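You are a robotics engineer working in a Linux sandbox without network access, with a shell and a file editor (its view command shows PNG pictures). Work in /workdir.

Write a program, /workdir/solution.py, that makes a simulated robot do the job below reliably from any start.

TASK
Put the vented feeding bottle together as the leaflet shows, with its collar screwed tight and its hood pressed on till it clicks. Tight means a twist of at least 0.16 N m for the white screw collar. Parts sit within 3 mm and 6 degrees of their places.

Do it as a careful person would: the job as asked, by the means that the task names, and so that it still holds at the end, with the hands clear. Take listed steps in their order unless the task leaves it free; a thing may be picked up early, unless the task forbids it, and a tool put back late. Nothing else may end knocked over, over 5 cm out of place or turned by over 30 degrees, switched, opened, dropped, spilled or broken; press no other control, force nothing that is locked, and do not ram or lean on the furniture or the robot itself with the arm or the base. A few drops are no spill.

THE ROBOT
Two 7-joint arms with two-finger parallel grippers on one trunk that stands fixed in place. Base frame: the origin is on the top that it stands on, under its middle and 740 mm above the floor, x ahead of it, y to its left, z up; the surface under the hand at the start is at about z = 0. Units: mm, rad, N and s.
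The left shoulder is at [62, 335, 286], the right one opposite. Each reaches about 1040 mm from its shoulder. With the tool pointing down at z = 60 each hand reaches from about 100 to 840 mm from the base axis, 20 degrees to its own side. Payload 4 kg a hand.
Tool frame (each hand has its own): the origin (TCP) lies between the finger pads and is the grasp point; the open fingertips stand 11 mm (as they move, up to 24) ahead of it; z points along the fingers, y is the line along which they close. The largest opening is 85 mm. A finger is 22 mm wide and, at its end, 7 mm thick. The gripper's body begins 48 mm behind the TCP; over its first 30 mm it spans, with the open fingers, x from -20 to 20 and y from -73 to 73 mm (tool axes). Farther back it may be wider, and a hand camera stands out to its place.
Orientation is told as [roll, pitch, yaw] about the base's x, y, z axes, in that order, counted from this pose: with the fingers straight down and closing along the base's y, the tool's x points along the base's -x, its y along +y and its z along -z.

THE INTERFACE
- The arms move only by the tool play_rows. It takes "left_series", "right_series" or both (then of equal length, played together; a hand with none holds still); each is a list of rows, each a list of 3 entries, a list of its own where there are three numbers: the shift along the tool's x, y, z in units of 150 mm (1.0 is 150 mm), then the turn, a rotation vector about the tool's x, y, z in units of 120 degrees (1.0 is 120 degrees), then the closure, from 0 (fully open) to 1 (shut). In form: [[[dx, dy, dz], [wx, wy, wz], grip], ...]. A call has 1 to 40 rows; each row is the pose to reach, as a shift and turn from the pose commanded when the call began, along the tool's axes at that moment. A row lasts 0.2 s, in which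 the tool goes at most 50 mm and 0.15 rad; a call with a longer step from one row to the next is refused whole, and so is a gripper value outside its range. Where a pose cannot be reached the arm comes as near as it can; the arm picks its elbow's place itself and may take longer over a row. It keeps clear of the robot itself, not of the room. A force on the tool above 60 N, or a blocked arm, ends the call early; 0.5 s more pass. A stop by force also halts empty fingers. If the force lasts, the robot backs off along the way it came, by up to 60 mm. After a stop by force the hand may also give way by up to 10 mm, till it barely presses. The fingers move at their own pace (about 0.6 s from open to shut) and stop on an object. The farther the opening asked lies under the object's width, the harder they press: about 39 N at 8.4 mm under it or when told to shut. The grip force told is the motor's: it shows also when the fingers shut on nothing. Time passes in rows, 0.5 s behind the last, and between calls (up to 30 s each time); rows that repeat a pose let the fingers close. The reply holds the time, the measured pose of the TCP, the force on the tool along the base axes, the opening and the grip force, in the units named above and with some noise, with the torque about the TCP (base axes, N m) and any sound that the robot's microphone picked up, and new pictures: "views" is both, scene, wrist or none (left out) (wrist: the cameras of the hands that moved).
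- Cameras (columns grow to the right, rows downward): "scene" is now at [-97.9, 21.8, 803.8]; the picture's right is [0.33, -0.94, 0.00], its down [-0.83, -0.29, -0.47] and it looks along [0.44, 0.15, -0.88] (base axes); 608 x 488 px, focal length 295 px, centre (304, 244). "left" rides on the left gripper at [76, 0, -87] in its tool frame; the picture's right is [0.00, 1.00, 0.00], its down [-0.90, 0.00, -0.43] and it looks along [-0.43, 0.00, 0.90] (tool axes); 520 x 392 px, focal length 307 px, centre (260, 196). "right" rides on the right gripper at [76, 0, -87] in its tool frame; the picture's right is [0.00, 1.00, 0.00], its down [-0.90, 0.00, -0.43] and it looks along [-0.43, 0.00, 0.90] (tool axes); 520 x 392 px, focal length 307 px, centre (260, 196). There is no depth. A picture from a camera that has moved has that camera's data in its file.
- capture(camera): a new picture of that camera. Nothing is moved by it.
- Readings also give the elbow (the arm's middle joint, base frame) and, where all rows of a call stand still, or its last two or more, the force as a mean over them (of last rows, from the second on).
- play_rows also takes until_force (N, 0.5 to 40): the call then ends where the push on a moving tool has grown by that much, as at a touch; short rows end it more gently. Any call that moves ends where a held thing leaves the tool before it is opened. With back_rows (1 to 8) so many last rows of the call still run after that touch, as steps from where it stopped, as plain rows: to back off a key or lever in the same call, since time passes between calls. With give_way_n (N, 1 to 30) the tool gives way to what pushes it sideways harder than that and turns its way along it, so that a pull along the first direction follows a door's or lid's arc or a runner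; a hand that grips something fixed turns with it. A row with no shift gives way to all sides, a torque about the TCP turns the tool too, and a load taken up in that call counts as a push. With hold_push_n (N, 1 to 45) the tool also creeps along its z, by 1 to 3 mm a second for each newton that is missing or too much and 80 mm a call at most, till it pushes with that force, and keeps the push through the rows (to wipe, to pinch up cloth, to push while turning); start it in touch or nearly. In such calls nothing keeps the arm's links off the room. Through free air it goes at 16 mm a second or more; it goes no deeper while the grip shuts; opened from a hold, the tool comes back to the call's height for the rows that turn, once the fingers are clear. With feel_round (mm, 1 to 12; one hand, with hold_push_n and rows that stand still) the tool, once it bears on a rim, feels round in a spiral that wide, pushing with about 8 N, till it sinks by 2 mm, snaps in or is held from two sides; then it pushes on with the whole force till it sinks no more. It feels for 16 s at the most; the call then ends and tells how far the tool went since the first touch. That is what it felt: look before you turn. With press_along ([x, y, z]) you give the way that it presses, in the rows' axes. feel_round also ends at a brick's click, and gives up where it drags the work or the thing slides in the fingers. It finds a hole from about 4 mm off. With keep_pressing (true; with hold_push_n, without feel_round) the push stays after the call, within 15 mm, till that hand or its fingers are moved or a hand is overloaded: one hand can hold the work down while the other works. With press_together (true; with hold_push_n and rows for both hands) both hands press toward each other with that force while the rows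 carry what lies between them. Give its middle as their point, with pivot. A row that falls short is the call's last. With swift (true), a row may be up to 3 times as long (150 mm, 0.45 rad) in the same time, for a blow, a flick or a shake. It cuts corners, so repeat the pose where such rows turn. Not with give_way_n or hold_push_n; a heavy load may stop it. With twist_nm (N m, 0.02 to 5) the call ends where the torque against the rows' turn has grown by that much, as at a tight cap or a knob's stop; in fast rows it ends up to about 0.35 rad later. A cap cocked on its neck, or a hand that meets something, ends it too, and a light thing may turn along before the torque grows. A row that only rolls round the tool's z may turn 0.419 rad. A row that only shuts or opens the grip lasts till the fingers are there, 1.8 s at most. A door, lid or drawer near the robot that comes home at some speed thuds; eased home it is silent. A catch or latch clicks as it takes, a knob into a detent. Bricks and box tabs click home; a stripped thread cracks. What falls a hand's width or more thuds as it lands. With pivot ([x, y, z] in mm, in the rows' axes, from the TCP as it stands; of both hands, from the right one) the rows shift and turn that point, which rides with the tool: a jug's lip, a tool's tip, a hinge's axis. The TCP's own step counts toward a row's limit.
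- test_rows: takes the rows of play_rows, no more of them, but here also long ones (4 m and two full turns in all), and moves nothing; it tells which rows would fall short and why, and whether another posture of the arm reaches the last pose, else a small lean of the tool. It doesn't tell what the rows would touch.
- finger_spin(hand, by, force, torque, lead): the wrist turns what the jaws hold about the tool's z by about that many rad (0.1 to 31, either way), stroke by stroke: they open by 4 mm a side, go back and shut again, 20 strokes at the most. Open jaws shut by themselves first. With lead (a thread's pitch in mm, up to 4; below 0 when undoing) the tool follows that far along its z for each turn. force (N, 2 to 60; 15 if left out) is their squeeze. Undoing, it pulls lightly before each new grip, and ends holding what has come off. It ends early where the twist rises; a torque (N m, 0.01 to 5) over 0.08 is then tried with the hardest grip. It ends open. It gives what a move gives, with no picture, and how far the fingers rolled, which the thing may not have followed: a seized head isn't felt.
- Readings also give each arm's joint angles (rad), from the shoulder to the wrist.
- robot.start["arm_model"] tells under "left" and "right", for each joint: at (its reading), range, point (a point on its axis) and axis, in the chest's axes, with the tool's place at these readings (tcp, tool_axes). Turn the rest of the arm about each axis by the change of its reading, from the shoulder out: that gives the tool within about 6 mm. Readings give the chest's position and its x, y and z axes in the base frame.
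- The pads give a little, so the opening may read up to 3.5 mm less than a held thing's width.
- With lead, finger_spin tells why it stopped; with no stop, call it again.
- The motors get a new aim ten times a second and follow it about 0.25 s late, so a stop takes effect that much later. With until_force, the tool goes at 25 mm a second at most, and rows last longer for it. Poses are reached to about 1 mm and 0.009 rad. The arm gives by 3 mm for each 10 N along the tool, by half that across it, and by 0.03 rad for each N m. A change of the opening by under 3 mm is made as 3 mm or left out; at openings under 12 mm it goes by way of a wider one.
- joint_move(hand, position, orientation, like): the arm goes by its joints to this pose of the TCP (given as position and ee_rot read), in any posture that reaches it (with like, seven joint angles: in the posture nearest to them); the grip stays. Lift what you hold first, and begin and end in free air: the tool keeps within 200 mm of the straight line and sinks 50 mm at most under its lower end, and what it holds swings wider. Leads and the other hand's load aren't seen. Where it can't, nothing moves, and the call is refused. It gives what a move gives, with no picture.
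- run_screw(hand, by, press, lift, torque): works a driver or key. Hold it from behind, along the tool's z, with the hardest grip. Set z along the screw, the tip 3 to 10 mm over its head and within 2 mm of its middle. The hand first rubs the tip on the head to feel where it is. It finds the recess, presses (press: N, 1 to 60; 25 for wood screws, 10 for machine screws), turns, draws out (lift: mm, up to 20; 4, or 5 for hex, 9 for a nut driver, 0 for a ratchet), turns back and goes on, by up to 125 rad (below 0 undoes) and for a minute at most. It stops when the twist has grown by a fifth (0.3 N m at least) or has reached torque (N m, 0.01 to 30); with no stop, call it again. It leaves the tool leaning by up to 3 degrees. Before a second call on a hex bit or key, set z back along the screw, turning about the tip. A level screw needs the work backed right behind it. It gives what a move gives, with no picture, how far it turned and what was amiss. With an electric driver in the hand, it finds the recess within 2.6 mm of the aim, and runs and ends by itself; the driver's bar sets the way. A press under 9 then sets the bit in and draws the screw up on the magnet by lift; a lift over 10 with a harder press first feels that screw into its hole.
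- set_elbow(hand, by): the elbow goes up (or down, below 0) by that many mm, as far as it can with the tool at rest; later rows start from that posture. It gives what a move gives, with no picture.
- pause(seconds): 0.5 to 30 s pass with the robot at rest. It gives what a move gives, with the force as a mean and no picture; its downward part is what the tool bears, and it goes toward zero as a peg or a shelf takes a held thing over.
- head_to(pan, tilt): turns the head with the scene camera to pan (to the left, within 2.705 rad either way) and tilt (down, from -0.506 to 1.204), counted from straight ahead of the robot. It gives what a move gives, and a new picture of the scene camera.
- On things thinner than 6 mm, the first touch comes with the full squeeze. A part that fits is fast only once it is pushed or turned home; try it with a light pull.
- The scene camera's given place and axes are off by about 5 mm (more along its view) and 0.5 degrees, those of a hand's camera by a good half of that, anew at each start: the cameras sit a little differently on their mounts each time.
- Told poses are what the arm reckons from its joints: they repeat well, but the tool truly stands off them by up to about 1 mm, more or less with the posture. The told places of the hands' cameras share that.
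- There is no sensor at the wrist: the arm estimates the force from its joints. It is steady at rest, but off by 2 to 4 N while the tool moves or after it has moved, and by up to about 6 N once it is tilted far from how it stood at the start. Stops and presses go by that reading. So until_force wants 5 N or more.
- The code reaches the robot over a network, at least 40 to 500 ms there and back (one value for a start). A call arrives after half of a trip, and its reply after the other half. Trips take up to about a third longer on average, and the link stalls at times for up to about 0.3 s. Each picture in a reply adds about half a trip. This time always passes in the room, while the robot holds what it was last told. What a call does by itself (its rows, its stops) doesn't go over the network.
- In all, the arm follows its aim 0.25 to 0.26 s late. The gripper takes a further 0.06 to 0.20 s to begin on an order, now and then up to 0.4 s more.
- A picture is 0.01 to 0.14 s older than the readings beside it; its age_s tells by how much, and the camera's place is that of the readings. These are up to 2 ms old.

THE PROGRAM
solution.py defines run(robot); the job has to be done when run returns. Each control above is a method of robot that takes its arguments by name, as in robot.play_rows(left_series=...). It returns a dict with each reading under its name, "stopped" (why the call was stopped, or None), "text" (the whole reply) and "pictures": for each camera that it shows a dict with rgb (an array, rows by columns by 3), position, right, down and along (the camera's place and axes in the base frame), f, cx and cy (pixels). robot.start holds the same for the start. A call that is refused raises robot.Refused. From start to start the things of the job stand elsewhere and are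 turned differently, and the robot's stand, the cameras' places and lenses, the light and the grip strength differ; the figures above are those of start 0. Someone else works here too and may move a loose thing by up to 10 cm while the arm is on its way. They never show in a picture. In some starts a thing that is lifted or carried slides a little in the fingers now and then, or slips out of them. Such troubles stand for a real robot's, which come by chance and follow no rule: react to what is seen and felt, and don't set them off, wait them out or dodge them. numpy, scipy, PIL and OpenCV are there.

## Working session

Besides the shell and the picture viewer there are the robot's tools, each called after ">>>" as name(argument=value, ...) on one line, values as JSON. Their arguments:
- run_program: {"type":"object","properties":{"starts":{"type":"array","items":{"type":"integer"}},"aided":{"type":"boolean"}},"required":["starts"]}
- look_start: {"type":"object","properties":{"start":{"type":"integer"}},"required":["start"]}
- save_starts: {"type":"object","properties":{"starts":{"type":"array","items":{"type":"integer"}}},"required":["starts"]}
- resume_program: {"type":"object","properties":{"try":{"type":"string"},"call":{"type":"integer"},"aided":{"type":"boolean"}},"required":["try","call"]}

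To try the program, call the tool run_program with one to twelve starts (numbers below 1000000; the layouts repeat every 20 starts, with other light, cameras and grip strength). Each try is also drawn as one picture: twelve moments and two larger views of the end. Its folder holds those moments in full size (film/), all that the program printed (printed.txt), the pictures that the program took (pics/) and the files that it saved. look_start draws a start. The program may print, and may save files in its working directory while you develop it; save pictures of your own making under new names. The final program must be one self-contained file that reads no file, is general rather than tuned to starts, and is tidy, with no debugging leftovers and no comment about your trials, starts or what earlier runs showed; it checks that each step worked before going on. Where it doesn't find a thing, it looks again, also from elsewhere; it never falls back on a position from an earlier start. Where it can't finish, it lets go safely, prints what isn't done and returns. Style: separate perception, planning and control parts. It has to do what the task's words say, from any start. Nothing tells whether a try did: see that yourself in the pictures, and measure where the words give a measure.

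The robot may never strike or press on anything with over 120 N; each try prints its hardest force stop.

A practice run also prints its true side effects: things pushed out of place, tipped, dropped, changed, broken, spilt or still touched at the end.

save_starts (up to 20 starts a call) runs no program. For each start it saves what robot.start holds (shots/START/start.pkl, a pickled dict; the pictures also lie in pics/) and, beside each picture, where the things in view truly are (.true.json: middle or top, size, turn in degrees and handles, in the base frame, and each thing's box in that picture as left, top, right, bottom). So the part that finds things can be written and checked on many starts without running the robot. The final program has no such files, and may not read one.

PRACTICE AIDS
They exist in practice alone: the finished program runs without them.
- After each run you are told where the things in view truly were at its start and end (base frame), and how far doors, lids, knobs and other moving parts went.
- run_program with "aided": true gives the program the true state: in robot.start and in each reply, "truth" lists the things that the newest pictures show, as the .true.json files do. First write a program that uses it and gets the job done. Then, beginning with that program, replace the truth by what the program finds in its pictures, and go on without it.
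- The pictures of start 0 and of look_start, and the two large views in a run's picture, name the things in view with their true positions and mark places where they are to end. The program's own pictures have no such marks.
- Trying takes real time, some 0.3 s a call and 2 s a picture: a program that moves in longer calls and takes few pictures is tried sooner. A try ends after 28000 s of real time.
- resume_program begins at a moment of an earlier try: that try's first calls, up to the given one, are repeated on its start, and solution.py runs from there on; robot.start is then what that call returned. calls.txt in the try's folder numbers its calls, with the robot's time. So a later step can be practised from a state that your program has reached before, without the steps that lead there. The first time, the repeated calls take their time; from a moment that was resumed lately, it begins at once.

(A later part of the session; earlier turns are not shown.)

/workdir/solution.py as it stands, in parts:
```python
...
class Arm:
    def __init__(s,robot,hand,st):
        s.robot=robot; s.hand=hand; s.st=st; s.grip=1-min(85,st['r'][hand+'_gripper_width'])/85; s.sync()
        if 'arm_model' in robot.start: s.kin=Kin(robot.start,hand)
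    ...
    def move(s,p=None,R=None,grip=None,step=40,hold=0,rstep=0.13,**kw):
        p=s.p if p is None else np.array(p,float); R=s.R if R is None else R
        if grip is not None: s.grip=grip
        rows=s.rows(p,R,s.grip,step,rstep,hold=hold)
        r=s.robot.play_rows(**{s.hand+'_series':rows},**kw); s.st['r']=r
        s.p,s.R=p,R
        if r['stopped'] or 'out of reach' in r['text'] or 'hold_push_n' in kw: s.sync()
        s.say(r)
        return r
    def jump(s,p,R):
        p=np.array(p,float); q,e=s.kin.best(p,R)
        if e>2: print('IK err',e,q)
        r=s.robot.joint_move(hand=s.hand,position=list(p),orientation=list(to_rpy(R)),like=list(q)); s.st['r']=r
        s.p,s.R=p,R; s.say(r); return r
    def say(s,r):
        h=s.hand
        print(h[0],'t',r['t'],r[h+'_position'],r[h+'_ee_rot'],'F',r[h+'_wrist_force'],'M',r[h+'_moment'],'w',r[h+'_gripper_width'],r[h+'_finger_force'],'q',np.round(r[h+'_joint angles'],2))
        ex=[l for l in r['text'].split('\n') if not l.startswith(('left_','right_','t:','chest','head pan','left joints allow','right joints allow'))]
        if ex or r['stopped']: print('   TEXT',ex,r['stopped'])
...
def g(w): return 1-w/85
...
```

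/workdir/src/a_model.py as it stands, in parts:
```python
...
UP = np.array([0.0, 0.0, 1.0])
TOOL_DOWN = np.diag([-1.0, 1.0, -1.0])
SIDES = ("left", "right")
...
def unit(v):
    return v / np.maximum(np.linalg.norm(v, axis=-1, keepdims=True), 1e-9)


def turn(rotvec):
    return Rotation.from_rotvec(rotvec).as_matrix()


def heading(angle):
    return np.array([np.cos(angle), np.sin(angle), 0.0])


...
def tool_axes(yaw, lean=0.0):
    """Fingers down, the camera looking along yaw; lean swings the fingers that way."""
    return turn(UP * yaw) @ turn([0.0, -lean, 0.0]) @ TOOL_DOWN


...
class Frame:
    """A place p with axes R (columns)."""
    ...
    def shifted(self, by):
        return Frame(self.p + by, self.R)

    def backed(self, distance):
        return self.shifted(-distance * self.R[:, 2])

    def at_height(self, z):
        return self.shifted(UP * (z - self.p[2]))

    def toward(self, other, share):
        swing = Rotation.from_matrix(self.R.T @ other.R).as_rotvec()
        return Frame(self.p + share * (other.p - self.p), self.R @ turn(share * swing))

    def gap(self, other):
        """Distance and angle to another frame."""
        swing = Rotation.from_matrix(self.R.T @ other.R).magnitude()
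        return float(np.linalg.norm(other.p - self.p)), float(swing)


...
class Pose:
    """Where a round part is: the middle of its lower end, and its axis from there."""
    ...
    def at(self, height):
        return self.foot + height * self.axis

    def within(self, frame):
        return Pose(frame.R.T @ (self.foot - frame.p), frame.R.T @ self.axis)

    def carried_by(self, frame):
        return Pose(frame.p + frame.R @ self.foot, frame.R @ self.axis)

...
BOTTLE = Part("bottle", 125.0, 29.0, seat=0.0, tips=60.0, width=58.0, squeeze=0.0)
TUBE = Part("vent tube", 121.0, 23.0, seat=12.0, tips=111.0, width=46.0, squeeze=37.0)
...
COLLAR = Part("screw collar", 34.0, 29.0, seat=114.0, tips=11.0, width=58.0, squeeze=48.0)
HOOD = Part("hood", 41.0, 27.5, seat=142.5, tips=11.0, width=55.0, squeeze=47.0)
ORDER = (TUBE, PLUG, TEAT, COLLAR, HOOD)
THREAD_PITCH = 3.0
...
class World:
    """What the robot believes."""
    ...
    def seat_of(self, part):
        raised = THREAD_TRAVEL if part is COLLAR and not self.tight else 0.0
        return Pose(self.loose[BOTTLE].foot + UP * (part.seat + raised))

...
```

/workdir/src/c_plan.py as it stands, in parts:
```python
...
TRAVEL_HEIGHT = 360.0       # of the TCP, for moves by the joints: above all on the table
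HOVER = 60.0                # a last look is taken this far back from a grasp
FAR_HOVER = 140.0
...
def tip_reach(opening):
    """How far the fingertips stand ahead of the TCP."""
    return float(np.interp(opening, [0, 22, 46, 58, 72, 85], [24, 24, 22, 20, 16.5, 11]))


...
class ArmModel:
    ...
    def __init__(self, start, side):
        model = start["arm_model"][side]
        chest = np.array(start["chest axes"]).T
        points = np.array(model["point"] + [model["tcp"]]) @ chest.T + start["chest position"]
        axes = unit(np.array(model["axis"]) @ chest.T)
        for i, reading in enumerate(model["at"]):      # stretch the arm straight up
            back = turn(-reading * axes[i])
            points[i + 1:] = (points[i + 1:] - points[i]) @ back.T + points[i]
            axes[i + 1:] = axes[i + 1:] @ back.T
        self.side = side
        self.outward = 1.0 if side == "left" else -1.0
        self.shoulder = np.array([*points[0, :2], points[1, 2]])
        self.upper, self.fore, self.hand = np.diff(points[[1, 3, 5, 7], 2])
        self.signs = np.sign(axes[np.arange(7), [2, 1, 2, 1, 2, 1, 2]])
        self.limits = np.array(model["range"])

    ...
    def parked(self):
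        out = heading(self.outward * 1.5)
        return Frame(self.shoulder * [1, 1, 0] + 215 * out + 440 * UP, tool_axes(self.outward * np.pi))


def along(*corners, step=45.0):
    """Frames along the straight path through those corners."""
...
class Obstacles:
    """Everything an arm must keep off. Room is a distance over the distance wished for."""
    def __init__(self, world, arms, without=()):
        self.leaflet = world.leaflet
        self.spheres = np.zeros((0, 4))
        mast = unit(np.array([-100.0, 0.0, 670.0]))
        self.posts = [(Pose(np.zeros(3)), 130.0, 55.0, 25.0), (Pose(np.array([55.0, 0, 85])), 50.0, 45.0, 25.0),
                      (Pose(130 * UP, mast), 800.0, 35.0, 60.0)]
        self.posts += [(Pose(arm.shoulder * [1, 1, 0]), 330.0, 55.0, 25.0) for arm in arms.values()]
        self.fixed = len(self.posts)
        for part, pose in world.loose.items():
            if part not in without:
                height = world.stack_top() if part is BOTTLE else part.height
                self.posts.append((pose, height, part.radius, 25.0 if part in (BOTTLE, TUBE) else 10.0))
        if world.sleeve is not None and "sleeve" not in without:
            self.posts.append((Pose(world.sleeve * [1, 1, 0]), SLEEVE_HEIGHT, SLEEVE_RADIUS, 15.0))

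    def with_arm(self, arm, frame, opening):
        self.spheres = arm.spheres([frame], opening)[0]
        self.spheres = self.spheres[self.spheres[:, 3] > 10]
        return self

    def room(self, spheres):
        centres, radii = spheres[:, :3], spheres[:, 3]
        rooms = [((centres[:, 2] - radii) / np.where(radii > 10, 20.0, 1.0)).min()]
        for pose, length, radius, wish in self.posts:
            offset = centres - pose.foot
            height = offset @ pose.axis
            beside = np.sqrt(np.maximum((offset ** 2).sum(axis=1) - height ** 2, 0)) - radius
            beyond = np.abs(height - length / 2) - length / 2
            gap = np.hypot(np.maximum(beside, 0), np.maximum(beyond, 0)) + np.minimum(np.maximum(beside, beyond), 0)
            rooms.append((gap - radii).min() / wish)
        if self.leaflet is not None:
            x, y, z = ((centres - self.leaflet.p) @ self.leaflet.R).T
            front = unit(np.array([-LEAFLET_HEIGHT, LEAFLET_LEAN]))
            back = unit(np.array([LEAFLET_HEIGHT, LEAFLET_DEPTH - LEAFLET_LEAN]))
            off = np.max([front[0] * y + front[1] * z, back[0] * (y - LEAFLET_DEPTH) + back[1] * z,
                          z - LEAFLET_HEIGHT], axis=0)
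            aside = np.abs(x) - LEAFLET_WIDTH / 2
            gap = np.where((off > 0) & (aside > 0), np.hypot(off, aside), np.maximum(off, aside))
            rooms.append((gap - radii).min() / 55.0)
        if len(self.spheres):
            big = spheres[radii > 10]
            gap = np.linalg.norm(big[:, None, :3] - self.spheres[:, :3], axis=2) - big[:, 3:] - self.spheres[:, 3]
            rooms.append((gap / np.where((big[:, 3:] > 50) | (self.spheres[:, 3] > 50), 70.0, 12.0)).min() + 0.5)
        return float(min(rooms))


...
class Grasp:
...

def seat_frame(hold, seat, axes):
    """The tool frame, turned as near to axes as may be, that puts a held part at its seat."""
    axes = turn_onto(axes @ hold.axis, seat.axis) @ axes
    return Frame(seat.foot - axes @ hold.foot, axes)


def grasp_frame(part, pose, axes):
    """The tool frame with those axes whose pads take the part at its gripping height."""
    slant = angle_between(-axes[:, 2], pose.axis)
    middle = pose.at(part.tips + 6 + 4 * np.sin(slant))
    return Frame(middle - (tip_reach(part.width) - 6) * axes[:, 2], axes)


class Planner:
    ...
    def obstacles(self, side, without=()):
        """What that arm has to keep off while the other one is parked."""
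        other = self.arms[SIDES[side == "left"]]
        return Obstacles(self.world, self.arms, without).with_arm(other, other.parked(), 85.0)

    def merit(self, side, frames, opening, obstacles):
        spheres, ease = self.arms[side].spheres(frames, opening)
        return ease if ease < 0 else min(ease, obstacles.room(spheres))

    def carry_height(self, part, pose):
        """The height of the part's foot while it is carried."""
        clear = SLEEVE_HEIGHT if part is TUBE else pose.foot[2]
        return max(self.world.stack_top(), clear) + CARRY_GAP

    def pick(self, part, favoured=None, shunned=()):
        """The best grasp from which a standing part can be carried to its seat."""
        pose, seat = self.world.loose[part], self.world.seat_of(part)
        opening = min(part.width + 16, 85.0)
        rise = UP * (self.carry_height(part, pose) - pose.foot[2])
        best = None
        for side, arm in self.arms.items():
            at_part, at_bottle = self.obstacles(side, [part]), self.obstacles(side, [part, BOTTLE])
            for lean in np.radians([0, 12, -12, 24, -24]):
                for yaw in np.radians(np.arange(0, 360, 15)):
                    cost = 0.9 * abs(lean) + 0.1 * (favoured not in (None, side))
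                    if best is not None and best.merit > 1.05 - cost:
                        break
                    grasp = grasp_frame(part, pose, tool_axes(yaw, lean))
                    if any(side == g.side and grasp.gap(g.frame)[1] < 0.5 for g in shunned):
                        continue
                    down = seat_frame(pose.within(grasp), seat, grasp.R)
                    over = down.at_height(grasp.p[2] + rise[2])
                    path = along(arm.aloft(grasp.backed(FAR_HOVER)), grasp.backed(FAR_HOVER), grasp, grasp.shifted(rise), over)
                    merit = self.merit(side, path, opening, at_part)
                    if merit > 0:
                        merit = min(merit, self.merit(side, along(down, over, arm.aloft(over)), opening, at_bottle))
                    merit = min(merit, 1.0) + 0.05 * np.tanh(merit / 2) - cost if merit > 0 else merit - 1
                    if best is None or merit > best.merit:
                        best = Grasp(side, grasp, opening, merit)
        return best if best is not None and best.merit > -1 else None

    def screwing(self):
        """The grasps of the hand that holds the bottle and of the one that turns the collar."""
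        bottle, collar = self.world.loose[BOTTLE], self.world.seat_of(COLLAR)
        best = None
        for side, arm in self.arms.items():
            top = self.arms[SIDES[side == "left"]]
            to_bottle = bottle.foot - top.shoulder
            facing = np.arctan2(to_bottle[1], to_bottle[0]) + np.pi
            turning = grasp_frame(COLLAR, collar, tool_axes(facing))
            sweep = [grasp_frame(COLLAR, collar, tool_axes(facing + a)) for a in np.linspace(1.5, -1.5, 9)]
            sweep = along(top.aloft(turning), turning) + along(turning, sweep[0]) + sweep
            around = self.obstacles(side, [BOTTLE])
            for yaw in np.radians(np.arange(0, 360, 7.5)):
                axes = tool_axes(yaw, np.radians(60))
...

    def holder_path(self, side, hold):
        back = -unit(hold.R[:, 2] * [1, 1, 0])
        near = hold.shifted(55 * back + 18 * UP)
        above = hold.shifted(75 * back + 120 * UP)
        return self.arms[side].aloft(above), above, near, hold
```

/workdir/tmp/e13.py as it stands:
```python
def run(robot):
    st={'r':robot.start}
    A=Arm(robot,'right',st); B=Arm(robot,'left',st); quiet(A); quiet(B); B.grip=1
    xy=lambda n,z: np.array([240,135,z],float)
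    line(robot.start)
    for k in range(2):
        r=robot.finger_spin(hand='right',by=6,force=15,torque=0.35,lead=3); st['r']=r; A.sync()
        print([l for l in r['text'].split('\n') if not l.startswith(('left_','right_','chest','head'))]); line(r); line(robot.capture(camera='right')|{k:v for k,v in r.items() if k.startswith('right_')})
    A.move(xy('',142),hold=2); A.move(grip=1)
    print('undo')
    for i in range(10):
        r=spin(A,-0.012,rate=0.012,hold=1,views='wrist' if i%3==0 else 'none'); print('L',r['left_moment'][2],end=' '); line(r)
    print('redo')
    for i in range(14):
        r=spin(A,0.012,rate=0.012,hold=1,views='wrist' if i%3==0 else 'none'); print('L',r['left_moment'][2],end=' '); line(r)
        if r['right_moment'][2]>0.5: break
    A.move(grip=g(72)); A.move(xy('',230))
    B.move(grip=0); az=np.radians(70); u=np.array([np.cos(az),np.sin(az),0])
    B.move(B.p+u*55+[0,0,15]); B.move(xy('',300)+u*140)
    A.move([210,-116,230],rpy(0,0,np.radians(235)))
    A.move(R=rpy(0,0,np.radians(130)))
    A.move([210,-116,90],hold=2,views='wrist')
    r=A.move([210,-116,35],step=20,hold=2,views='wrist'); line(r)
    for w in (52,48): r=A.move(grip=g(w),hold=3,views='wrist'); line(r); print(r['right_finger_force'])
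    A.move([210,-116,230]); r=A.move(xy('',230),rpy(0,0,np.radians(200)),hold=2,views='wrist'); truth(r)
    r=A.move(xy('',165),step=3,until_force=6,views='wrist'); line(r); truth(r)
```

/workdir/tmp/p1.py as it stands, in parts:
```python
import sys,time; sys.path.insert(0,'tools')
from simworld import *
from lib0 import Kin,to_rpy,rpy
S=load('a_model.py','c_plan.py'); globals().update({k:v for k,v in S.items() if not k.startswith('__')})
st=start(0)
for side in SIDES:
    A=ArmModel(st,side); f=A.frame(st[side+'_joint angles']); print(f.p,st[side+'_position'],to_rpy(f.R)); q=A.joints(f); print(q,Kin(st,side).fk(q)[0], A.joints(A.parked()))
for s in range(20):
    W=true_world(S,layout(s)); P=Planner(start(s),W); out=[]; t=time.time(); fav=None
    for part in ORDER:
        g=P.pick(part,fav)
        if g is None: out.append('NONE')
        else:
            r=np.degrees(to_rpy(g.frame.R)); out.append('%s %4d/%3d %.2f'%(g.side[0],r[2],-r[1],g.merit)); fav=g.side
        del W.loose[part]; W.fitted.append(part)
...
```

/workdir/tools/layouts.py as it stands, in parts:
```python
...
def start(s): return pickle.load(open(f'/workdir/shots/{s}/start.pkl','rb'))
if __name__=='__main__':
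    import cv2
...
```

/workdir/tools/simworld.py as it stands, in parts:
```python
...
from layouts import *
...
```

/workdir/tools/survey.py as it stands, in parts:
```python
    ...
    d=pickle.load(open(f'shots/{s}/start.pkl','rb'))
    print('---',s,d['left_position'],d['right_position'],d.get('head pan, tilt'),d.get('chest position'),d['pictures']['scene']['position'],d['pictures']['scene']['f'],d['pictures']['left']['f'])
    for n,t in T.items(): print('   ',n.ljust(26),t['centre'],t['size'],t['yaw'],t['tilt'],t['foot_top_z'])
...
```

```bash
cd /workdir/src; python - <<'E'
s=open('c_plan.py').read()
s=s.replace('''    def room(self, spheres):
        centres, radii = spheres[:, :3], spheres[:, 3]
        rooms = [((centres[:, 2] - radii) / np.where(radii > 10, 20.0, 1.0)).min()]''','''    def rooms(self, spheres):
        centres, radii = spheres[:, :3], spheres[:, 3]
        rooms = [((centres[:, 2] - radii) / np.where(radii > 10, 18.0, 0.1)).min()]''')
s=s.replace("        return float(min(rooms))\n","        return rooms\n")
s=s.replace("        self.fixed = len(self.posts)\n","")
i=s.index("    def merit(self, side"); j=s.index("    def carry_height")
s=s[:i]+'''    def rooms(self, side, frames, opening, obstacles):
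        spheres, ease = self.arms[side].spheres(frames, opening)
        return [ease] if ease <= 0 else [ease] + obstacles.rooms(spheres)

'''+s[j:]
i=s.index("    def pick(self"); j=s.index("    def holder_path")
s=s[:i]+'''    def pick(self, part, favoured=None, shunned=()):
        """The best grasp from which a standing part can be carried to its seat."""
        pose, seat = self.world.loose[part], self.world.seat_of(part)
        opening = min(part.width + 16, 85.0)
        rise = UP * (self.carry_height(part, pose) - pose.foot[2])
        best = Grasp(None, None, 0.0, -np.inf)
        for side, arm in self.arms.items():
            at_part, at_bottle = self.obstacles(side, [part]), self.obstacles(side, [part, BOTTLE])
            for lean in np.radians([0, 12, -12, 24, -24]):
                cost = 1.2 * abs(lean) + 0.12 * (favoured not in (None, side))
                for yaw in np.radians(np.arange(0, 360, 12)):
                    grasp = grasp_frame(part, pose, tool_axes(yaw, lean))
                    if best.merit > 1 - cost or any(side == g.side and grasp.gap(g.frame)[1] < 0.5 for g in shunned):
                        continue
                    down = seat_frame(pose.within(grasp), seat, grasp.R)
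                    over, far = down.at_height(grasp.p[2] + rise[2]), grasp.backed(FAR_HOVER)
                    path = along(arm.aloft(far), far, grasp, grasp.shifted(rise), beside(over), over)
                    rooms = self.rooms(side, path, opening, at_part)
                    if min(rooms) > 0:
                        rooms += self.rooms(side, along(down, over, arm.aloft(over)), opening, at_bottle)
                    if min(rooms) > 0 and merit_of(rooms) - cost > best.merit:
                        best = Grasp(side, grasp, opening, merit_of(rooms) - cost)
        return best if best.side else None

    def screwing(self):
        """The grasps of the hand that holds the bottle and of the one that turns the collar."""
        bottle, collar = self.world.loose[BOTTLE], self.world.seat_of(COLLAR)
        best = None
        for side, arm in self.arms.items():
            top = self.arms[SIDES[side == "left"]]
            to_bottle = bottle.foot - top.shoulder
            facing = np.arctan2(to_bottle[1], to_bottle[0]) + np.pi
            turning = grasp_frame(COLLAR, collar, tool_axes(facing))
            sweep = [grasp_frame(COLLAR, collar, tool_axes(facing + a)) for a in np.linspace(1.5, -1.5, 9)]
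            sweep = along(top.aloft(turning), turning, sweep[0]) + sweep
            around = self.obstacles(side, [BOTTLE])
            for yaw in np.radians(np.arange(0, 360, 7.5)):
                hold = Frame(bottle.at(BOTTLE.tips) - 5 * heading(yaw), tool_axes(yaw, np.radians(60)))
                rooms = self.rooms(side, along(*self.holder_path(side, hold)), 85.0, around)
                if min(rooms) > 0:
                    both = Obstacles(self.world, self.arms, [BOTTLE]).with_arm(arm, hold, BOTTLE.width)
                    rooms += self.rooms(top.side, sweep, 70.0, both)
                if min(rooms) > 0 and (best is None or merit_of(rooms) > best[0].merit):
                    best = Grasp(side, hold, 85.0, merit_of(rooms)), Grasp(top.side, turning, 74.0, merit_of(rooms))
        return best

'''+s[j:]
s=s.replace('''def seat_frame(hold''','''def merit_of(rooms):
    """Near 1 where all rooms are ample; the tightest one counts most."""
    return float(1 - np.sum(np.exp(-2.2 * np.array(rooms))) * 1.5)


def beside(frame):
    """The frame from which the camera sees what lies under that one, past a held part."""
    return frame.shifted(-55 * unit(frame.R[:, 0] * [1, 1, 0]))


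def seat_frame(hold''')
s+='''
    def lookouts(self, side):
        """Frames from which that hand's camera overlooks the table."""
        out = self.arms[side].outward
        spots = ((270, 200, 90), (540, 200, 90), (330, -40, 115))
        return [self.arms[side].aloft(Frame(np.array([x, out * y, 410.0]), tool_axes(-out * np.radians(yaw))))
                for x, y, yaw in spots]
'''
open('c_plan.py','w').write(s)
E
cat > d_control.py <<'E'


# ======================================================================================
# Control: the hands, and the steps of the job
# ======================================================================================

ROW_SHIFT, ROW_TURN, MOST_ROWS = 150.0, np.radians(120.0), 40
FULL_OPENING = 85.0
TIGHT_TWIST = 0.5           # N m, well over the 0.16 asked for


class Failure(Exception):
    """A step that can't be finished."""


class Link:
    """The robot, and its latest reply."""

    def __init__(self, robot):
        self.robot = robot
        self.reply = robot.start

    def call(self, control, **arguments):
        try:
            self.reply = getattr(self.robot, control)(**arguments)
        except self.robot.Refused as refusal:
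            raise Failure(f"the robot refused {control}: {refusal}") from refusal
        return self.reply


class Hand:
    def __init__(self, link, arm):
        self.link, self.arm, self.side = link, arm, arm.side
        self.asked = FULL_OPENING
        self.is_parked = False

    def read(self, name):
        return np.array(self.link.reply[f"{self.side}_{name}"], float)

    @property
    def frame(self):
        return Frame(self.read("position"), Rotation.from_euler("xyz", self.read("ee_rot")).as_matrix() @ TOOL_DOWN)

    @property
    def opening(self):
        return float(self.read("gripper_width"))

    def play(self, rows, **options):
        closure = float(np.clip(1 - self.asked / FULL_OPENING, 0, 1))
        series = [[list(shift / ROW_SHIFT), list(swing / ROW_TURN), closure] for shift, swing in rows]
        self.is_parked = False
        return self.link.call("play_rows", **{f"{self.side}_series": series}, **options)

    def move(self, goal, stride=30.0, **options):
        """Goes straight to the goal, easing in and out. Returns why it stopped, if it did."""
        start = self.frame
        shift = start.R.T @ (goal.p - start.p)
        swing = Rotation.from_matrix(start.R.T @ goal.R).as_rotvec()
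        count = int(1.5 * max(np.linalg.norm(shift) / stride, np.linalg.norm(swing) / 0.13)) + 1
        if count >= MOST_ROWS:
            return self.move(start.toward(goal, 0.5), stride, **options) or self.move(goal, stride, **options)
        shares = np.arange(1, count + 1) / count
        shares = np.r_[shares * shares * (3 - 2 * shares), 1.0]
        return self.play([(share * shift, share * swing) for share in shares], **options)["stopped"]

    def settle(self, goal, stride=30.0):
        """Moves, and takes out the small error that is left."""
        stopped = self.move(goal, stride)
        distance, angle = self.frame.gap(goal)
        if not stopped and (distance > 0.35 or angle > 0.005):
            stopped = self.move(goal, stride)
        return stopped

    def feel(self, goal, force=7.0):
        """Goes slowly to the goal, or till it touches."""
        start = self.frame
        shift = start.R.T @ (goal.p - start.p)
        count = min(int(np.linalg.norm(shift) / 2.5) + 1, MOST_ROWS)
        return self.play([(shift * k / count, np.zeros(3)) for k in range(1, count + 1)], until_force=force)["stopped"]

    def grip(self, opening):
        self.asked = opening
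        return self.play([(np.zeros(3), np.zeros(3))] * 3)["stopped"]

    def rise(self):
        here = self.frame
        if here.p[2] < TRAVEL_HEIGHT - 5:
            self.move(self.arm.aloft(here), stride=42.0)

    def swing_to(self, goal):
        """Goes by the joints, high over the table, in pieces short enough to foresee."""
        self.rise()
        first, last = self.read("joint angles"), self.arm.joints(goal)
        count = int(np.max(np.abs(last - first) / [1.0, 1.0, 1.0, 1.2, 1.2, 1.2, 7.0])) + 1
        for k in range(1, count + 1):
            joints = first + (last - first) * k / count
            frame = goal if k == count else self.arm.frame(joints)
            frame = frame.at_height(max(frame.p[2], TRAVEL_HEIGHT))
            self.link.call("joint_move", hand=self.side, position=list(frame.p), like=list(joints),
                           orientation=list(Rotation.from_matrix(frame.R @ TOOL_DOWN).as_euler("xyz")))
        self.is_parked = False

    def travel(self, goal):
        """Goes to a goal in free air: straight where that is near, else from above."""
        distance, angle = self.frame.gap(goal)
        if distance > 110 or angle > 0.1:
            self.swing_to(self.arm.aloft(goal))
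        if self.frame.gap(goal)[0] > 2:
            self.move(goal, stride=42.0)

    def park(self):
        if not self.is_parked:
            self.swing_to(self.arm.parked())
            self.is_parked = True

    def look(self):
        picture = self.link.call("capture", camera=self.side)["pictures"][self.side]
        return View(picture, self.side, self.frame, self.opening)


class Job:
    def __init__(self, robot):
        self.link = Link(robot)
        self.world = World()
        self.planner = Planner(robot.start, self.world)
        self.hands = {side: Hand(self.link, self.planner.arms[side]) for side in SIDES}
        self.eyes = Eyes(self.link)
        self.working = None

    def use(self, side):
        self.hands[SIDES[side == "left"]].park()
        self.working = side
        return self.hands[side]

    def survey(self):
        views = []
        for hand in self.hands.values():
            hand.rise()
        for side in SIDES:
            hand = self.use(side)
            for frame in self.planner.lookouts(side):
                hand.swing_to(frame)
                views.append(hand.look())
                self.eyes.note("survey", views[-1])
        hand.park()
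        self.link.call("capture", camera="scene")
        self.eyes.note("survey", View(self.link.reply["pictures"]["scene"], "scene", None, 0))
        self.eyes.survey(views, self.world)

    def fetch(self, part):
        for _ in range(6):
            grasp = self.planner.pick(part, self.working)
            if grasp is None:
                raise Failure(f"no hand can take the {part.name}")
            hand, planned = self.use(grasp.side), self.world.loose[part]
            hand.travel(grasp.frame.backed(FAR_HOVER))
            hand.grip(FULL_OPENING)
            moved = False
            for back in (HOVER, 0.0, None):
                pose = self.eyes.find(part, hand.look(), self.world.loose[part], "pick")
                self.world.loose[part] = pose
                moved = np.linalg.norm(pose.foot - planned.foot) > 12
                if moved or back is None:
                    break
                frame = grasp_frame(part, pose, grasp.frame.R)
                if back:
                    hand.settle(frame.backed(back))
                else:
                    hand.asked = grasp.opening
                    hand.settle(frame.backed(35))
                    print("down", hand.feel(frame), hand.frame.p - frame.p)
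            if moved:
                hand.move(grasp.frame.backed(FAR_HOVER))
                continue
            hand.grip(part.squeeze)
            print(part.name, "gripped", hand.opening, hand.read("finger_force"))
            return hand, pose.within(hand.frame)
        raise Failure(f"the {part.name} could not be taken")

    def place(self, part, hand, hold):
        world = self.world
        start = hand.frame
        rise = self.planner.carry_height(part, world.loose[part]) - world.loose[part].foot[2]
        del world.loose[part]
        print("lift", hand.move(start.shifted(UP * rise), stride=25.0))
        hold = self.eyes.find(part, hand.look(), hold.carried_by(hand.frame), "held").within(hand.frame)
        over = seat_frame(hold, world.seat_of(part), start.R).at_height(start.p[2] + rise)
        print("carry", hand.move(beside(over), stride=25.0))
        view = hand.look()
        world.loose[BOTTLE] = self.eyes.find(BOTTLE, view, world.loose[BOTTLE], "stack")
        hold = self.eyes.find(part, view, hold.carried_by(hand.frame), None).within(hand.frame)
        down = seat_frame(hold, world.seat_of(part), start.R)
        hand.settle(down.at_height(over.p[2]))
        self.eyes.note("over", hand.look())
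        if part is TUBE:
            hand.settle(down.shifted(UP * 45))
        stopped = hand.feel(down.shifted(-6 * UP), force=6.0)
        print(part.name, "touch", hand.frame.p - down.p, hand.read("wrist_force"), stopped)
        self.eyes.note("down", hand.look())
        hand.grip(min(part.width + 16, FULL_OPENING))
        hand.move(hand.frame.shifted(UP * 65))
        hand.grip(FULL_OPENING)
        world.fitted.append(part)
        self.eyes.find(part, hand.look(), world.seat_of(part), "seated")

    def tighten(self):
        plan = self.planner.screwing()
        if plan is None:
            raise Failure("the hands can't reach the bottle and its collar together")
        holding, turning = plan
        holder = self.use(holding.side)
        aloft, above, near, hold = self.planner.holder_path(holding.side, holding.frame)
        holder.swing_to(aloft)
        holder.grip(FULL_OPENING)
        print("holder", holder.move(above, stride=42.0))
        self.eyes.note("holder", holder.look())
        print("holder", holder.settle(near))
        self.eyes.note("holder", holder.look())
        print("holder", holder.feel(hold), holder.frame.p - hold.p)
        holder.grip(BOTTLE.squeeze)
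        print("holds", holder.opening, holder.read("wrist_force"))
        top = self.hands[turning.side]
        top.travel(turning.frame.backed(HOVER + 20))
        top.grip(turning.opening)
        pose = self.eyes.find(COLLAR, top.look(), self.world.seat_of(COLLAR), "screw")
        frame = grasp_frame(COLLAR, pose, turning.frame.R)
        top.settle(frame.backed(35))
        print("top", top.feel(frame), top.frame.p - frame.p)
        for _ in range(4):
            reply = self.link.call("finger_spin", hand=top.side, by=14.0, force=15.0, torque=TIGHT_TWIST, lead=THREAD_PITCH)
            print("spin", top.frame.p - frame.p, top.read("joint angles"), reply["stopped"], re.findall(r"(?:fingers rolled|strokes|stopped).*", reply["text"]))
            self.eyes.find(COLLAR, top.look(), self.world.seat_of(COLLAR), "spun")
            if "rose to the torque" in reply["text"]:
                break
        self.world.tight = True
        top.grip(FULL_OPENING)
        top.move(top.frame.backed(HOVER + 20))
        self.eyes.find(COLLAR, top.look(), self.world.seat_of(COLLAR), "tight")
        top.park()
        holder.grip(FULL_OPENING)
        holder.move(near)
        holder.move(above)
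        self.working = holder.side

    def click_hood(self):
        hand = self.hands[self.working]
        seat = self.world.seat_of(HOOD)
        axes = hand.frame.R
        press = Frame(seat.at(HOOD.height) - tip_reach(14) * axes[:, 2], axes)
        hand.move(press.shifted(UP * 25))
        hand.grip(14.0)
        hand.feel(press.shifted(-3 * UP), force=6.0)
        print("press", hand.frame.p - press.p)
        hand.feel(press.shifted(-35 * UP), force=40.0)
        print("press", hand.frame.p - press.p, hand.read("wrist_force"), re.findall("heard.*", self.link.reply["text"]))
        hand.move(press.shifted(UP * 70))
        hand.grip(FULL_OPENING)
        self.eyes.find(HOOD, hand.look(), seat, "clicked")

    def run(self):
        self.survey()
        for part in ORDER:
            self.place(part, *self.fetch(part))
            if part is COLLAR:
                self.tighten()
        self.click_hood()
        self.hands[self.working].rise()


def run(robot):
    job = Job(robot)
    try:
        job.run()
    finally:
        job.eyes.save()
E
cat > b_stub.py <<'E'


import pickle
np.set_printoptions(precision=1, suppress=True, linewidth=170)
class View:
    def __init__(self, picture, side, frame, opening):
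        self.picture, self.side, self.frame, self.opening = picture, side, frame, opening
class Eyes:
    KEY = {"bottle": "bottle", "vent tube": "tube", "vent plug": "plug", "teat": "teat", "screw collar": "collar", "hood": "hood"}
    def __init__(self, link):
        self.link, self.log, self.T = link, [], {}
        self.update(link.reply)
    def update(self, reply):
        now = {t["name"].split()[-1]: t for t in reply.get("truth", [])}
        self.T.update(now)
        return now
    def note(self, tag, view, part=None):
        now = self.update(self.link.reply)
        self.log.append(dict(tag=tag, part=part, picture=view.picture, side=view.side, opening=view.opening, now=now, T=dict(self.T),
                             p=None if view.frame is None else view.frame.p, R=None if view.frame is None else view.frame.R))
    def pose(self, part):
        t = self.T[self.KEY[part.name]]
        return Pose(np.array(t["centre"]) - UP * (part.height / 2 + (0.5 if part.height % 2 else 0)))
    def survey(self, views, world):
        for part in (BOTTLE,) + ORDER:
            world.loose[part] = self.pose(part)
        R = turn(UP * np.radians(self.T["leaflet"]["yaw"]))
        world.leaflet = Frame(np.array([*self.T["leaflet"]["centre"][:2], 0.0]) - R[:, 1] * 96.5, R)
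        world.sleeve = world.loose[TUBE].foot.copy()
    def find(self, part, view, guess, tag):
        if tag:
            self.note(tag, view, part.name)
        pose = self.pose(part); t = self.T[self.KEY[part.name]]
        if tag not in ("pick", "held", None, "stack") or np.linalg.norm(pose.foot - guess.foot) > 2 or t["tilt"] > 1:
            print("  ", tag, part.name, "off", pose.foot - guess.foot, "tilt", t["tilt"], "yaw", t["yaw"])
        return pose
    def save(self):
        pickle.dump(self.log, open("log.pkl", "wb"))
E
cd ..; cat src/a_model.py src/b_stub.py src/c_plan.py src/d_control.py > solution.py; python tmp/p1.py | tail -20
```

```text
 0 r  -95/-12 0.53 | r -108/  0 0.76 | r -108/  0 0.74 | r -131/  0 0.75 | [hold r  119 0.52] | l -156/  0 0.59 2.2s
 1 r -131/  0 0.95 | r  -72/  0 0.82 | r  180/  0 0.59 | r -108/  0 0.62 | [hold l -127 0.63] | r -131/  0 0.80 1.9s
 2 r -156/  0 0.87 | r  -59/  0 0.77 | l  144/  0 0.54 | l   96/  0 0.69 | [hold l -127 0.42] | l  168/  0 0.64 1.8s
 3 r -144/  0 0.89 | r -131/  0 0.78 | l  119/  0 0.63 | l -167/  0 0.77 | [hold r  127 0.43] | l -167/ 12 0.55 1.8s
 4 r  -84/-12 0.51 | r  -95/  0 0.76 | r  156/  0 0.57 | r -120/  0 0.75 | [hold l -127 0.48] | l -156/  0 0.60 2.2s
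 5 r  -48/-24 0.15 | r  144/ 12 0.15 | r  168/ 11 0.24 | r  -59/  0 0.24 | [hold l -142 0.20] | r -167/ 12 0.22 3.4s
 6 r -156/  0 0.60 | r -120/  0 0.72 | r  -36/  0 0.49 | r -120/  0 0.76 | [hold r  119 0.55] | l -167/  0 0.66 2.2s
 7 l  108/  0 0.95 | l  144/  0 0.84 | l -167/  0 0.75 | r  168/  0 0.74 | [hold r   97 0.68] | r -131/  0 0.79 1.1s
 8 r -144/  0 0.83 | r -108/  0 0.80 | l   59/  0 0.57 | l   72/  0 0.80 | [hold r  119 0.51] | l  180/  0 0.73 1.8s
 9 r  -84/-12 0.63 | r -120/  0 0.72 | r  -36/  0 0.62 | r -108/  0 0.73 | [hold r  112 0.25] | l -156/  0 0.65 2.5s
10 r -167/  0 0.83 | r  -95/  0 0.82 | l  132/  0 0.61 | l   48/  0 0.70 | [hold l -120 0.50] | l  144/  0 0.78 1.8s
11 r -131/  0 0.87 | r -108/  0 0.81 | r  144/  0 0.61 | r -131/  0 0.65 | [hold r  119 0.41] | l  144/  0 0.65 2.1s
12 r -144/  0 0.71 | r -108/  0 0.78 | l  108/  0 0.41 | l   96/  0 0.77 | [hold r  119 0.50] | l -167/ 12 0.58 1.9s
13 r -144/  0 0.86 | r  -95/  0 0.76 | l   72/  0 0.60 | l   59/  0 0.78 | [hold r  135 0.51] | l  156/  0 0.66 1.6s
14 r  -95/  0 0.78 | r  -72/  0 0.71 | r  156/  0 0.58 | l   48/  0 0.66 | [hold r  127 0.53] | l -167/  0 0.76 1.9s
15 r -131/  0 0.95 | r  144/  0 0.79 | r -144/  0 0.50 | r  180/-12 0.51 | [hold r   97 0.66] | r  168/-24 0.33 1.5s
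16 r  180/  0 0.70 | r -108/  0 0.72 | l   72/  0 0.63 | l   72/  0 0.82 | [hold l -135 0.59] | l  180/  0 0.73 1.8s
17 r -144/  0 0.96 | r  156/  0 0.83 | r -144/  0 0.81 | r -167/-12 0.47 | [hold r   90 0.68] | r  180/-23 0.31 1.5s
18 l  168/  0 0.92 | l  168/  0 0.84 | r -167/  0 0.72 | r  168/  0 0.90 | [hold r   97 0.68] | r  -95/  0 0.75 1.3s
19 l  168/ 11 0.61 | r -120/  0 0.68 | r  -72/  0 0.75 | r -131/  0 0.79 | [hold r  112 0.53] | l -156/  0 0.69 1.8s
```

>>> run_program(starts=[3], aided=true)

```text
start 3: the program crashed; ended at 22 s after 5 calls; force stops 0; side effects: none; picture: runs/018_start3/film.png
truly, at the start (base frame, mm): wide-neck feeding bottle middle [223.0, 4.0, 63.0], turned -103.0 degrees; blue vent tube middle [240.0, 183.0, 65.0], turned -93.0 degrees; green vent plug middle [221.0, 114.0, 13.0], turned -93.0 degrees; yellow latex teat middle [208.0, -106.0, 25.0], turned -104.0 degrees; white screw collar middle [225.0, -180.0, 21.0], turned -104.0 degrees; blue teat hood middle [177.0, -239.0, 25.0], turned -104.0 degrees; feeding bottle leaflet middle [505.0, -2.0, 133.0], turned -87.0 degrees; vent parts tray middle [228.0, 149.0, 32.0], turned -93.0 degrees; teat parts tray middle [207.0, -176.0, 7.0], turned -104.0 degrees
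truly, at the end (base frame, mm): wide-neck feeding bottle middle [223.0, 4.0, 63.0], turned -103.0 degrees; blue vent tube middle [240.0, 183.0, 65.0], turned -93.0 degrees; green vent plug middle [221.0, 114.0, 13.0], turned -93.0 degrees; yellow latex teat middle [208.0, -106.0, 25.0], turned -104.0 degrees; white screw collar middle [225.0, -180.0, 21.0], turned -104.0 degrees; blue teat hood middle [177.0, -239.0, 25.0], turned -104.0 degrees; vent parts tray middle [228.0, 149.0, 32.0], turned -93.0 degrees; feeding bottle leaflet middle [505.0, -2.0, 133.0], turned -87.0 degrees
Traceback (most recent call last):
  File "solution.py", line 729, in run
    job.run()
    ~~~~~~~^^
  File "solution.py", line 717, in run
    self.survey()
    ~~~~~~~~~~~^^
  File "solution.py", line 599, in survey
    views.append(hand.look())
                 ~~~~~~~~~^^
  File "solution.py", line 574, in look
    return View(picture, self.side, self.frame, self.opening)
                                    ^^^^^^^^^^
  File "solution.py", line 498, in frame
    return Frame(self.read("position"), Rotation.from_euler("xyz", self.read("ee_rot")).as_matrix() @ TOOL_DOWN)
                 ~~~~~~~~~^^^^^^^^^^^^
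  File "solution.py", line 494, in read
    return np.array(self.link.reply[f"{self.side}_{name}"], float)
                    ~~~~~~~~~~~~~~~^^^^^^^^^^^^^^^^^^^^^^^
KeyError: 'left_position'
```

```bash
cd /workdir; python - <<'E'
s=open('src/d_control.py').read()
s=s.replace('''    """The robot, and its latest reply."""''','''    """The robot, its latest reply and its latest readings."""''')
s=s.replace('''        self.reply = robot.start
''','''        self.reply = robot.start
        self.readings = dict(robot.start)
''')
s=s.replace('''from refusal
        return self.reply''','''from refusal
        self.readings.update(self.reply)
        return self.reply''')
s=s.replace('self.link.reply[f"{self.side}_{name}"]','self.link.readings[f"{self.side}_{name}"]')
open('src/d_control.py','w').write(s)
E
cat src/a_model.py src/b_stub.py src/c_plan.py src/d_control.py > solution.py
```

```text
(no output)
```

>>> run_program(starts=[3], aided=true)

```text
start 3: the program ran to its end; ended at 455 s after 203 calls; force stops 0; side effects: none; picture: runs/019_start3/film.png
truly, at the start (base frame, mm): wide-neck feeding bottle middle [223.0, 4.0, 63.0], turned -103.0 degrees; blue vent tube middle [240.0, 183.0, 65.0], turned -93.0 degrees; green vent plug middle [221.0, 114.0, 13.0], turned -93.0 degrees; yellow latex teat middle [208.0, -106.0, 25.0], turned -104.0 degrees; white screw collar middle [225.0, -180.0, 21.0], turned -104.0 degrees; blue teat hood middle [177.0, -239.0, 25.0], turned -104.0 degrees; feeding bottle leaflet middle [505.0, -2.0, 133.0], turned -87.0 degrees; vent parts tray middle [228.0, 149.0, 32.0], turned -93.0 degrees; teat parts tray middle [207.0, -176.0, 7.0], turned -104.0 degrees
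truly, at the end (base frame, mm): wide-neck feeding bottle middle [223.0, 4.0, 63.0], turned -102.0 degrees; blue vent tube middle [223.0, 4.0, 73.0], turned -95.0 degrees; yellow latex teat middle [223.0, 4.0, 156.0], turned -73.0 degrees; white screw collar middle [223.0, 4.0, 131.0], turned -103.0 degrees; blue teat hood middle [223.0, 4.0, 163.0], turned -104.0 degrees; vent parts tray middle [228.0, 149.0, 32.0], turned -93.0 degrees; feeding bottle leaflet middle [505.0, -2.0, 133.0], turned -87.0 degrees; teat parts tray middle [207.0, -176.0, 7.0], turned -104.0 degrees
down None [0.4 0.  0.5]
vent tube gripped 45.6 43.7
lift None
carry None
vent tube touch [-0.4  0.5  0.2] [-0.3 -0.1  0.5] stopped in row 21 (right hand): the force on the tool changed by as much as was asked; the commanded pose now lies on the row's line, as far along as the tool got
   seated vent tube off [0. 1. 0.] tilt 0 yaw -94.0
down None [-0.4 -0.2 -0.1]
vent plug gripped 23.7 36.8
lift None
carry None
vent plug touch [-0.1 -0.4 -0.4] [-0.2 -0.9  0.2] stopped in row 14 (right hand): the force on the tool changed by as much as was asked; the commanded pose now lies on the row's line, as far along as the tool got
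   seated vent plug off [0. 0. 0.] tilt 0 yaw -93.0
down None [ 0.2  0.8 -0.4]
teat gripped 28.8 6.2
lift None
carry None
teat touch [ 0.2 -0.5  7.5] [ 0.8  0.  -0.6] stopped in row 12 (left hand): the force on the tool changed by as much as was asked; the commanded pose now lies on the row's line, as far along as the tool got
   seated teat off [ 0.  -1.   7.5] tilt 1 yaw -105.0
down None [-0.2  0.7 -0.6]
screw collar gripped 57.6 36.1
lift None
carry None
screw collar touch [-0.2 -0.1  0.7] [ 0.5  2.4 -0.7] stopped in row 34 (left hand): the force on the tool changed by as much as was asked; the commanded pose now lies on the row's line, as far along as the tool got
   seated screw collar off [-1.  0.  0.] tilt 0 yaw -103.0
holder None
holder None
holder None [ 0.1  0.5 -0.4]
holds 56.8 [ 1.1 -0.1 -0.6]
   screw screw collar off [0. 1. 0.] tilt 0 yaw -103.0
top None [0.  0.  0.1]
spin [ 0.7 -0.5 -5.1] [ 0.4  0.5 -0.9  2.   0.6  0.9  1.5] the twist at the wrist rose to the torque asked for ['fingers rolled: 12.305', 'strokes: 6', 'stopped: the twist at the wrist rose to the torque asked for']
   spun screw collar off [ 0.  1. -6.] tilt 0 yaw -103.0
   tight screw collar off [0. 1. 0.] tilt 0 yaw -103.0
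down None [ 0.2 -0.2 -0.1]
hood gripped 54.7 34.6
lift None
carry None
hood touch [-0.2  0.5  0.6] [ 0.8  1.5 -1.2] stopped in row 25 (left hand): the force on the tool changed by as much as was asked; the commanded pose now lies on the row's line, as far along as the tool got
   seated hood off [-1.   0.   0.5] tilt 0 yaw -103.0
press [ 0.3 -0.2  3.4]
press [ 1.3 -1.6  2.3] [0.2 1.8 2.2] ['heard: snap']
   clicked hood off [ 0.   0.  -0.5] tilt 0 yaw -104.0
```

```bash
cd /workdir; cat > tools/logv.py <<'E'
import sys,pickle,glob,numpy as np,cv2
def load(n): return pickle.load(open(glob.glob(f'/workdir/runs/{int(n):03d}_*/**/log.pkl',recursive=True)[0],'rb'))
def sheet(items,out,cols=4,sc=1.0,box=None):
    ims=[]
    for label,im in items:
        im=np.ascontiguousarray(im[::-1,::-1,::-1]) if im.shape[1]==520 else np.ascontiguousarray(im[:,:,::-1])
        if box: im=im[box[1]:box[3],box[0]:box[2]]
        im=cv2.resize(im,None,fx=sc,fy=sc,interpolation=cv2.INTER_CUBIC if sc>1 else cv2.INTER_AREA); cv2.putText(im,label,(4,16),0,0.5,(0,255,255),1); ims.append(im)
    h=max(i.shape[0] for i in ims); w=max(i.shape[1] for i in ims); M=np.zeros((h*((len(ims)+cols-1)//cols),w*cols,3),np.uint8)
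    for k,i in enumerate(ims): M[k//cols*h:k//cols*h+i.shape[0],k%cols*w:k%cols*w+i.shape[1]]=i
    cv2.imwrite(out,M)
if __name__=='__main__':
    L=load(sys.argv[1]); a,b=int(sys.argv[2]),int(sys.argv[3])
    box=tuple(map(int,sys.argv[6].split(','))) if len(sys.argv)>6 else None
    sheet([(f"{i} {e['tag']} {e['part'] or ''}",e['picture']['rgb']) for i,e in enumerate(L) if a<=i<b],'/workdir/tmp/a.png',int(sys.argv[4]),float(sys.argv[5]),box)
E
ls runs/019_start3; python tools/logv.py 19 23 43 5 1.3 120,40,400,300; python - <<'E'
import sys; sys.path.insert(0,'/workdir/tools')
from logv import *
for i,e in enumerate(load(19)):
    if 26<i<42: print(i,e['tag'],e['now'].get('teat',{}).get('centre'),e['now'].get('teat',{}).get('size'))
E
```

```text
calls.txt
film
film.png
log.pkl
pics
printed.txt
solution.py
27 stack [195.0, 52.0, 187.0] [46.0, 46.0, 41.0]
28 over [224.0, 4.0, 187.0] [46.0, 46.0, 41.0]
29 down [223.0, 3.0, 165.0] [46.0, 46.0, 41.0]
30 seated [223.0, 3.0, 164.0] [46.0, 46.0, 41.0]
31 pick [223.0, 3.0, 164.0] [46.0, 46.0, 41.0]
32 pick [223.0, 3.0, 164.0] [46.0, 46.0, 41.0]
33 pick [223.0, 3.0, 164.0] [46.0, 46.0, 41.0]
34 held [223.0, 3.0, 164.0] [46.0, 46.0, 41.0]
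35 stack [223.0, 3.0, 164.0] [46.0, 46.0, 41.0]
36 over [223.0, 3.0, 164.0] [46.0, 46.0, 41.0]
37 down [223.0, 4.0, 162.0] [46.0, 46.0, 41.0]
38 seated [222.0, 3.0, 162.0] [46.0, 46.0, 41.0]
39 holder [222.0, 3.0, 162.0] [46.0, 46.0, 41.0]
40 holder [222.0, 3.0, 162.0] [46.0, 46.0, 41.0]
41 screw [223.0, 5.0, 162.0] [46.0, 46.0, 41.0]
```

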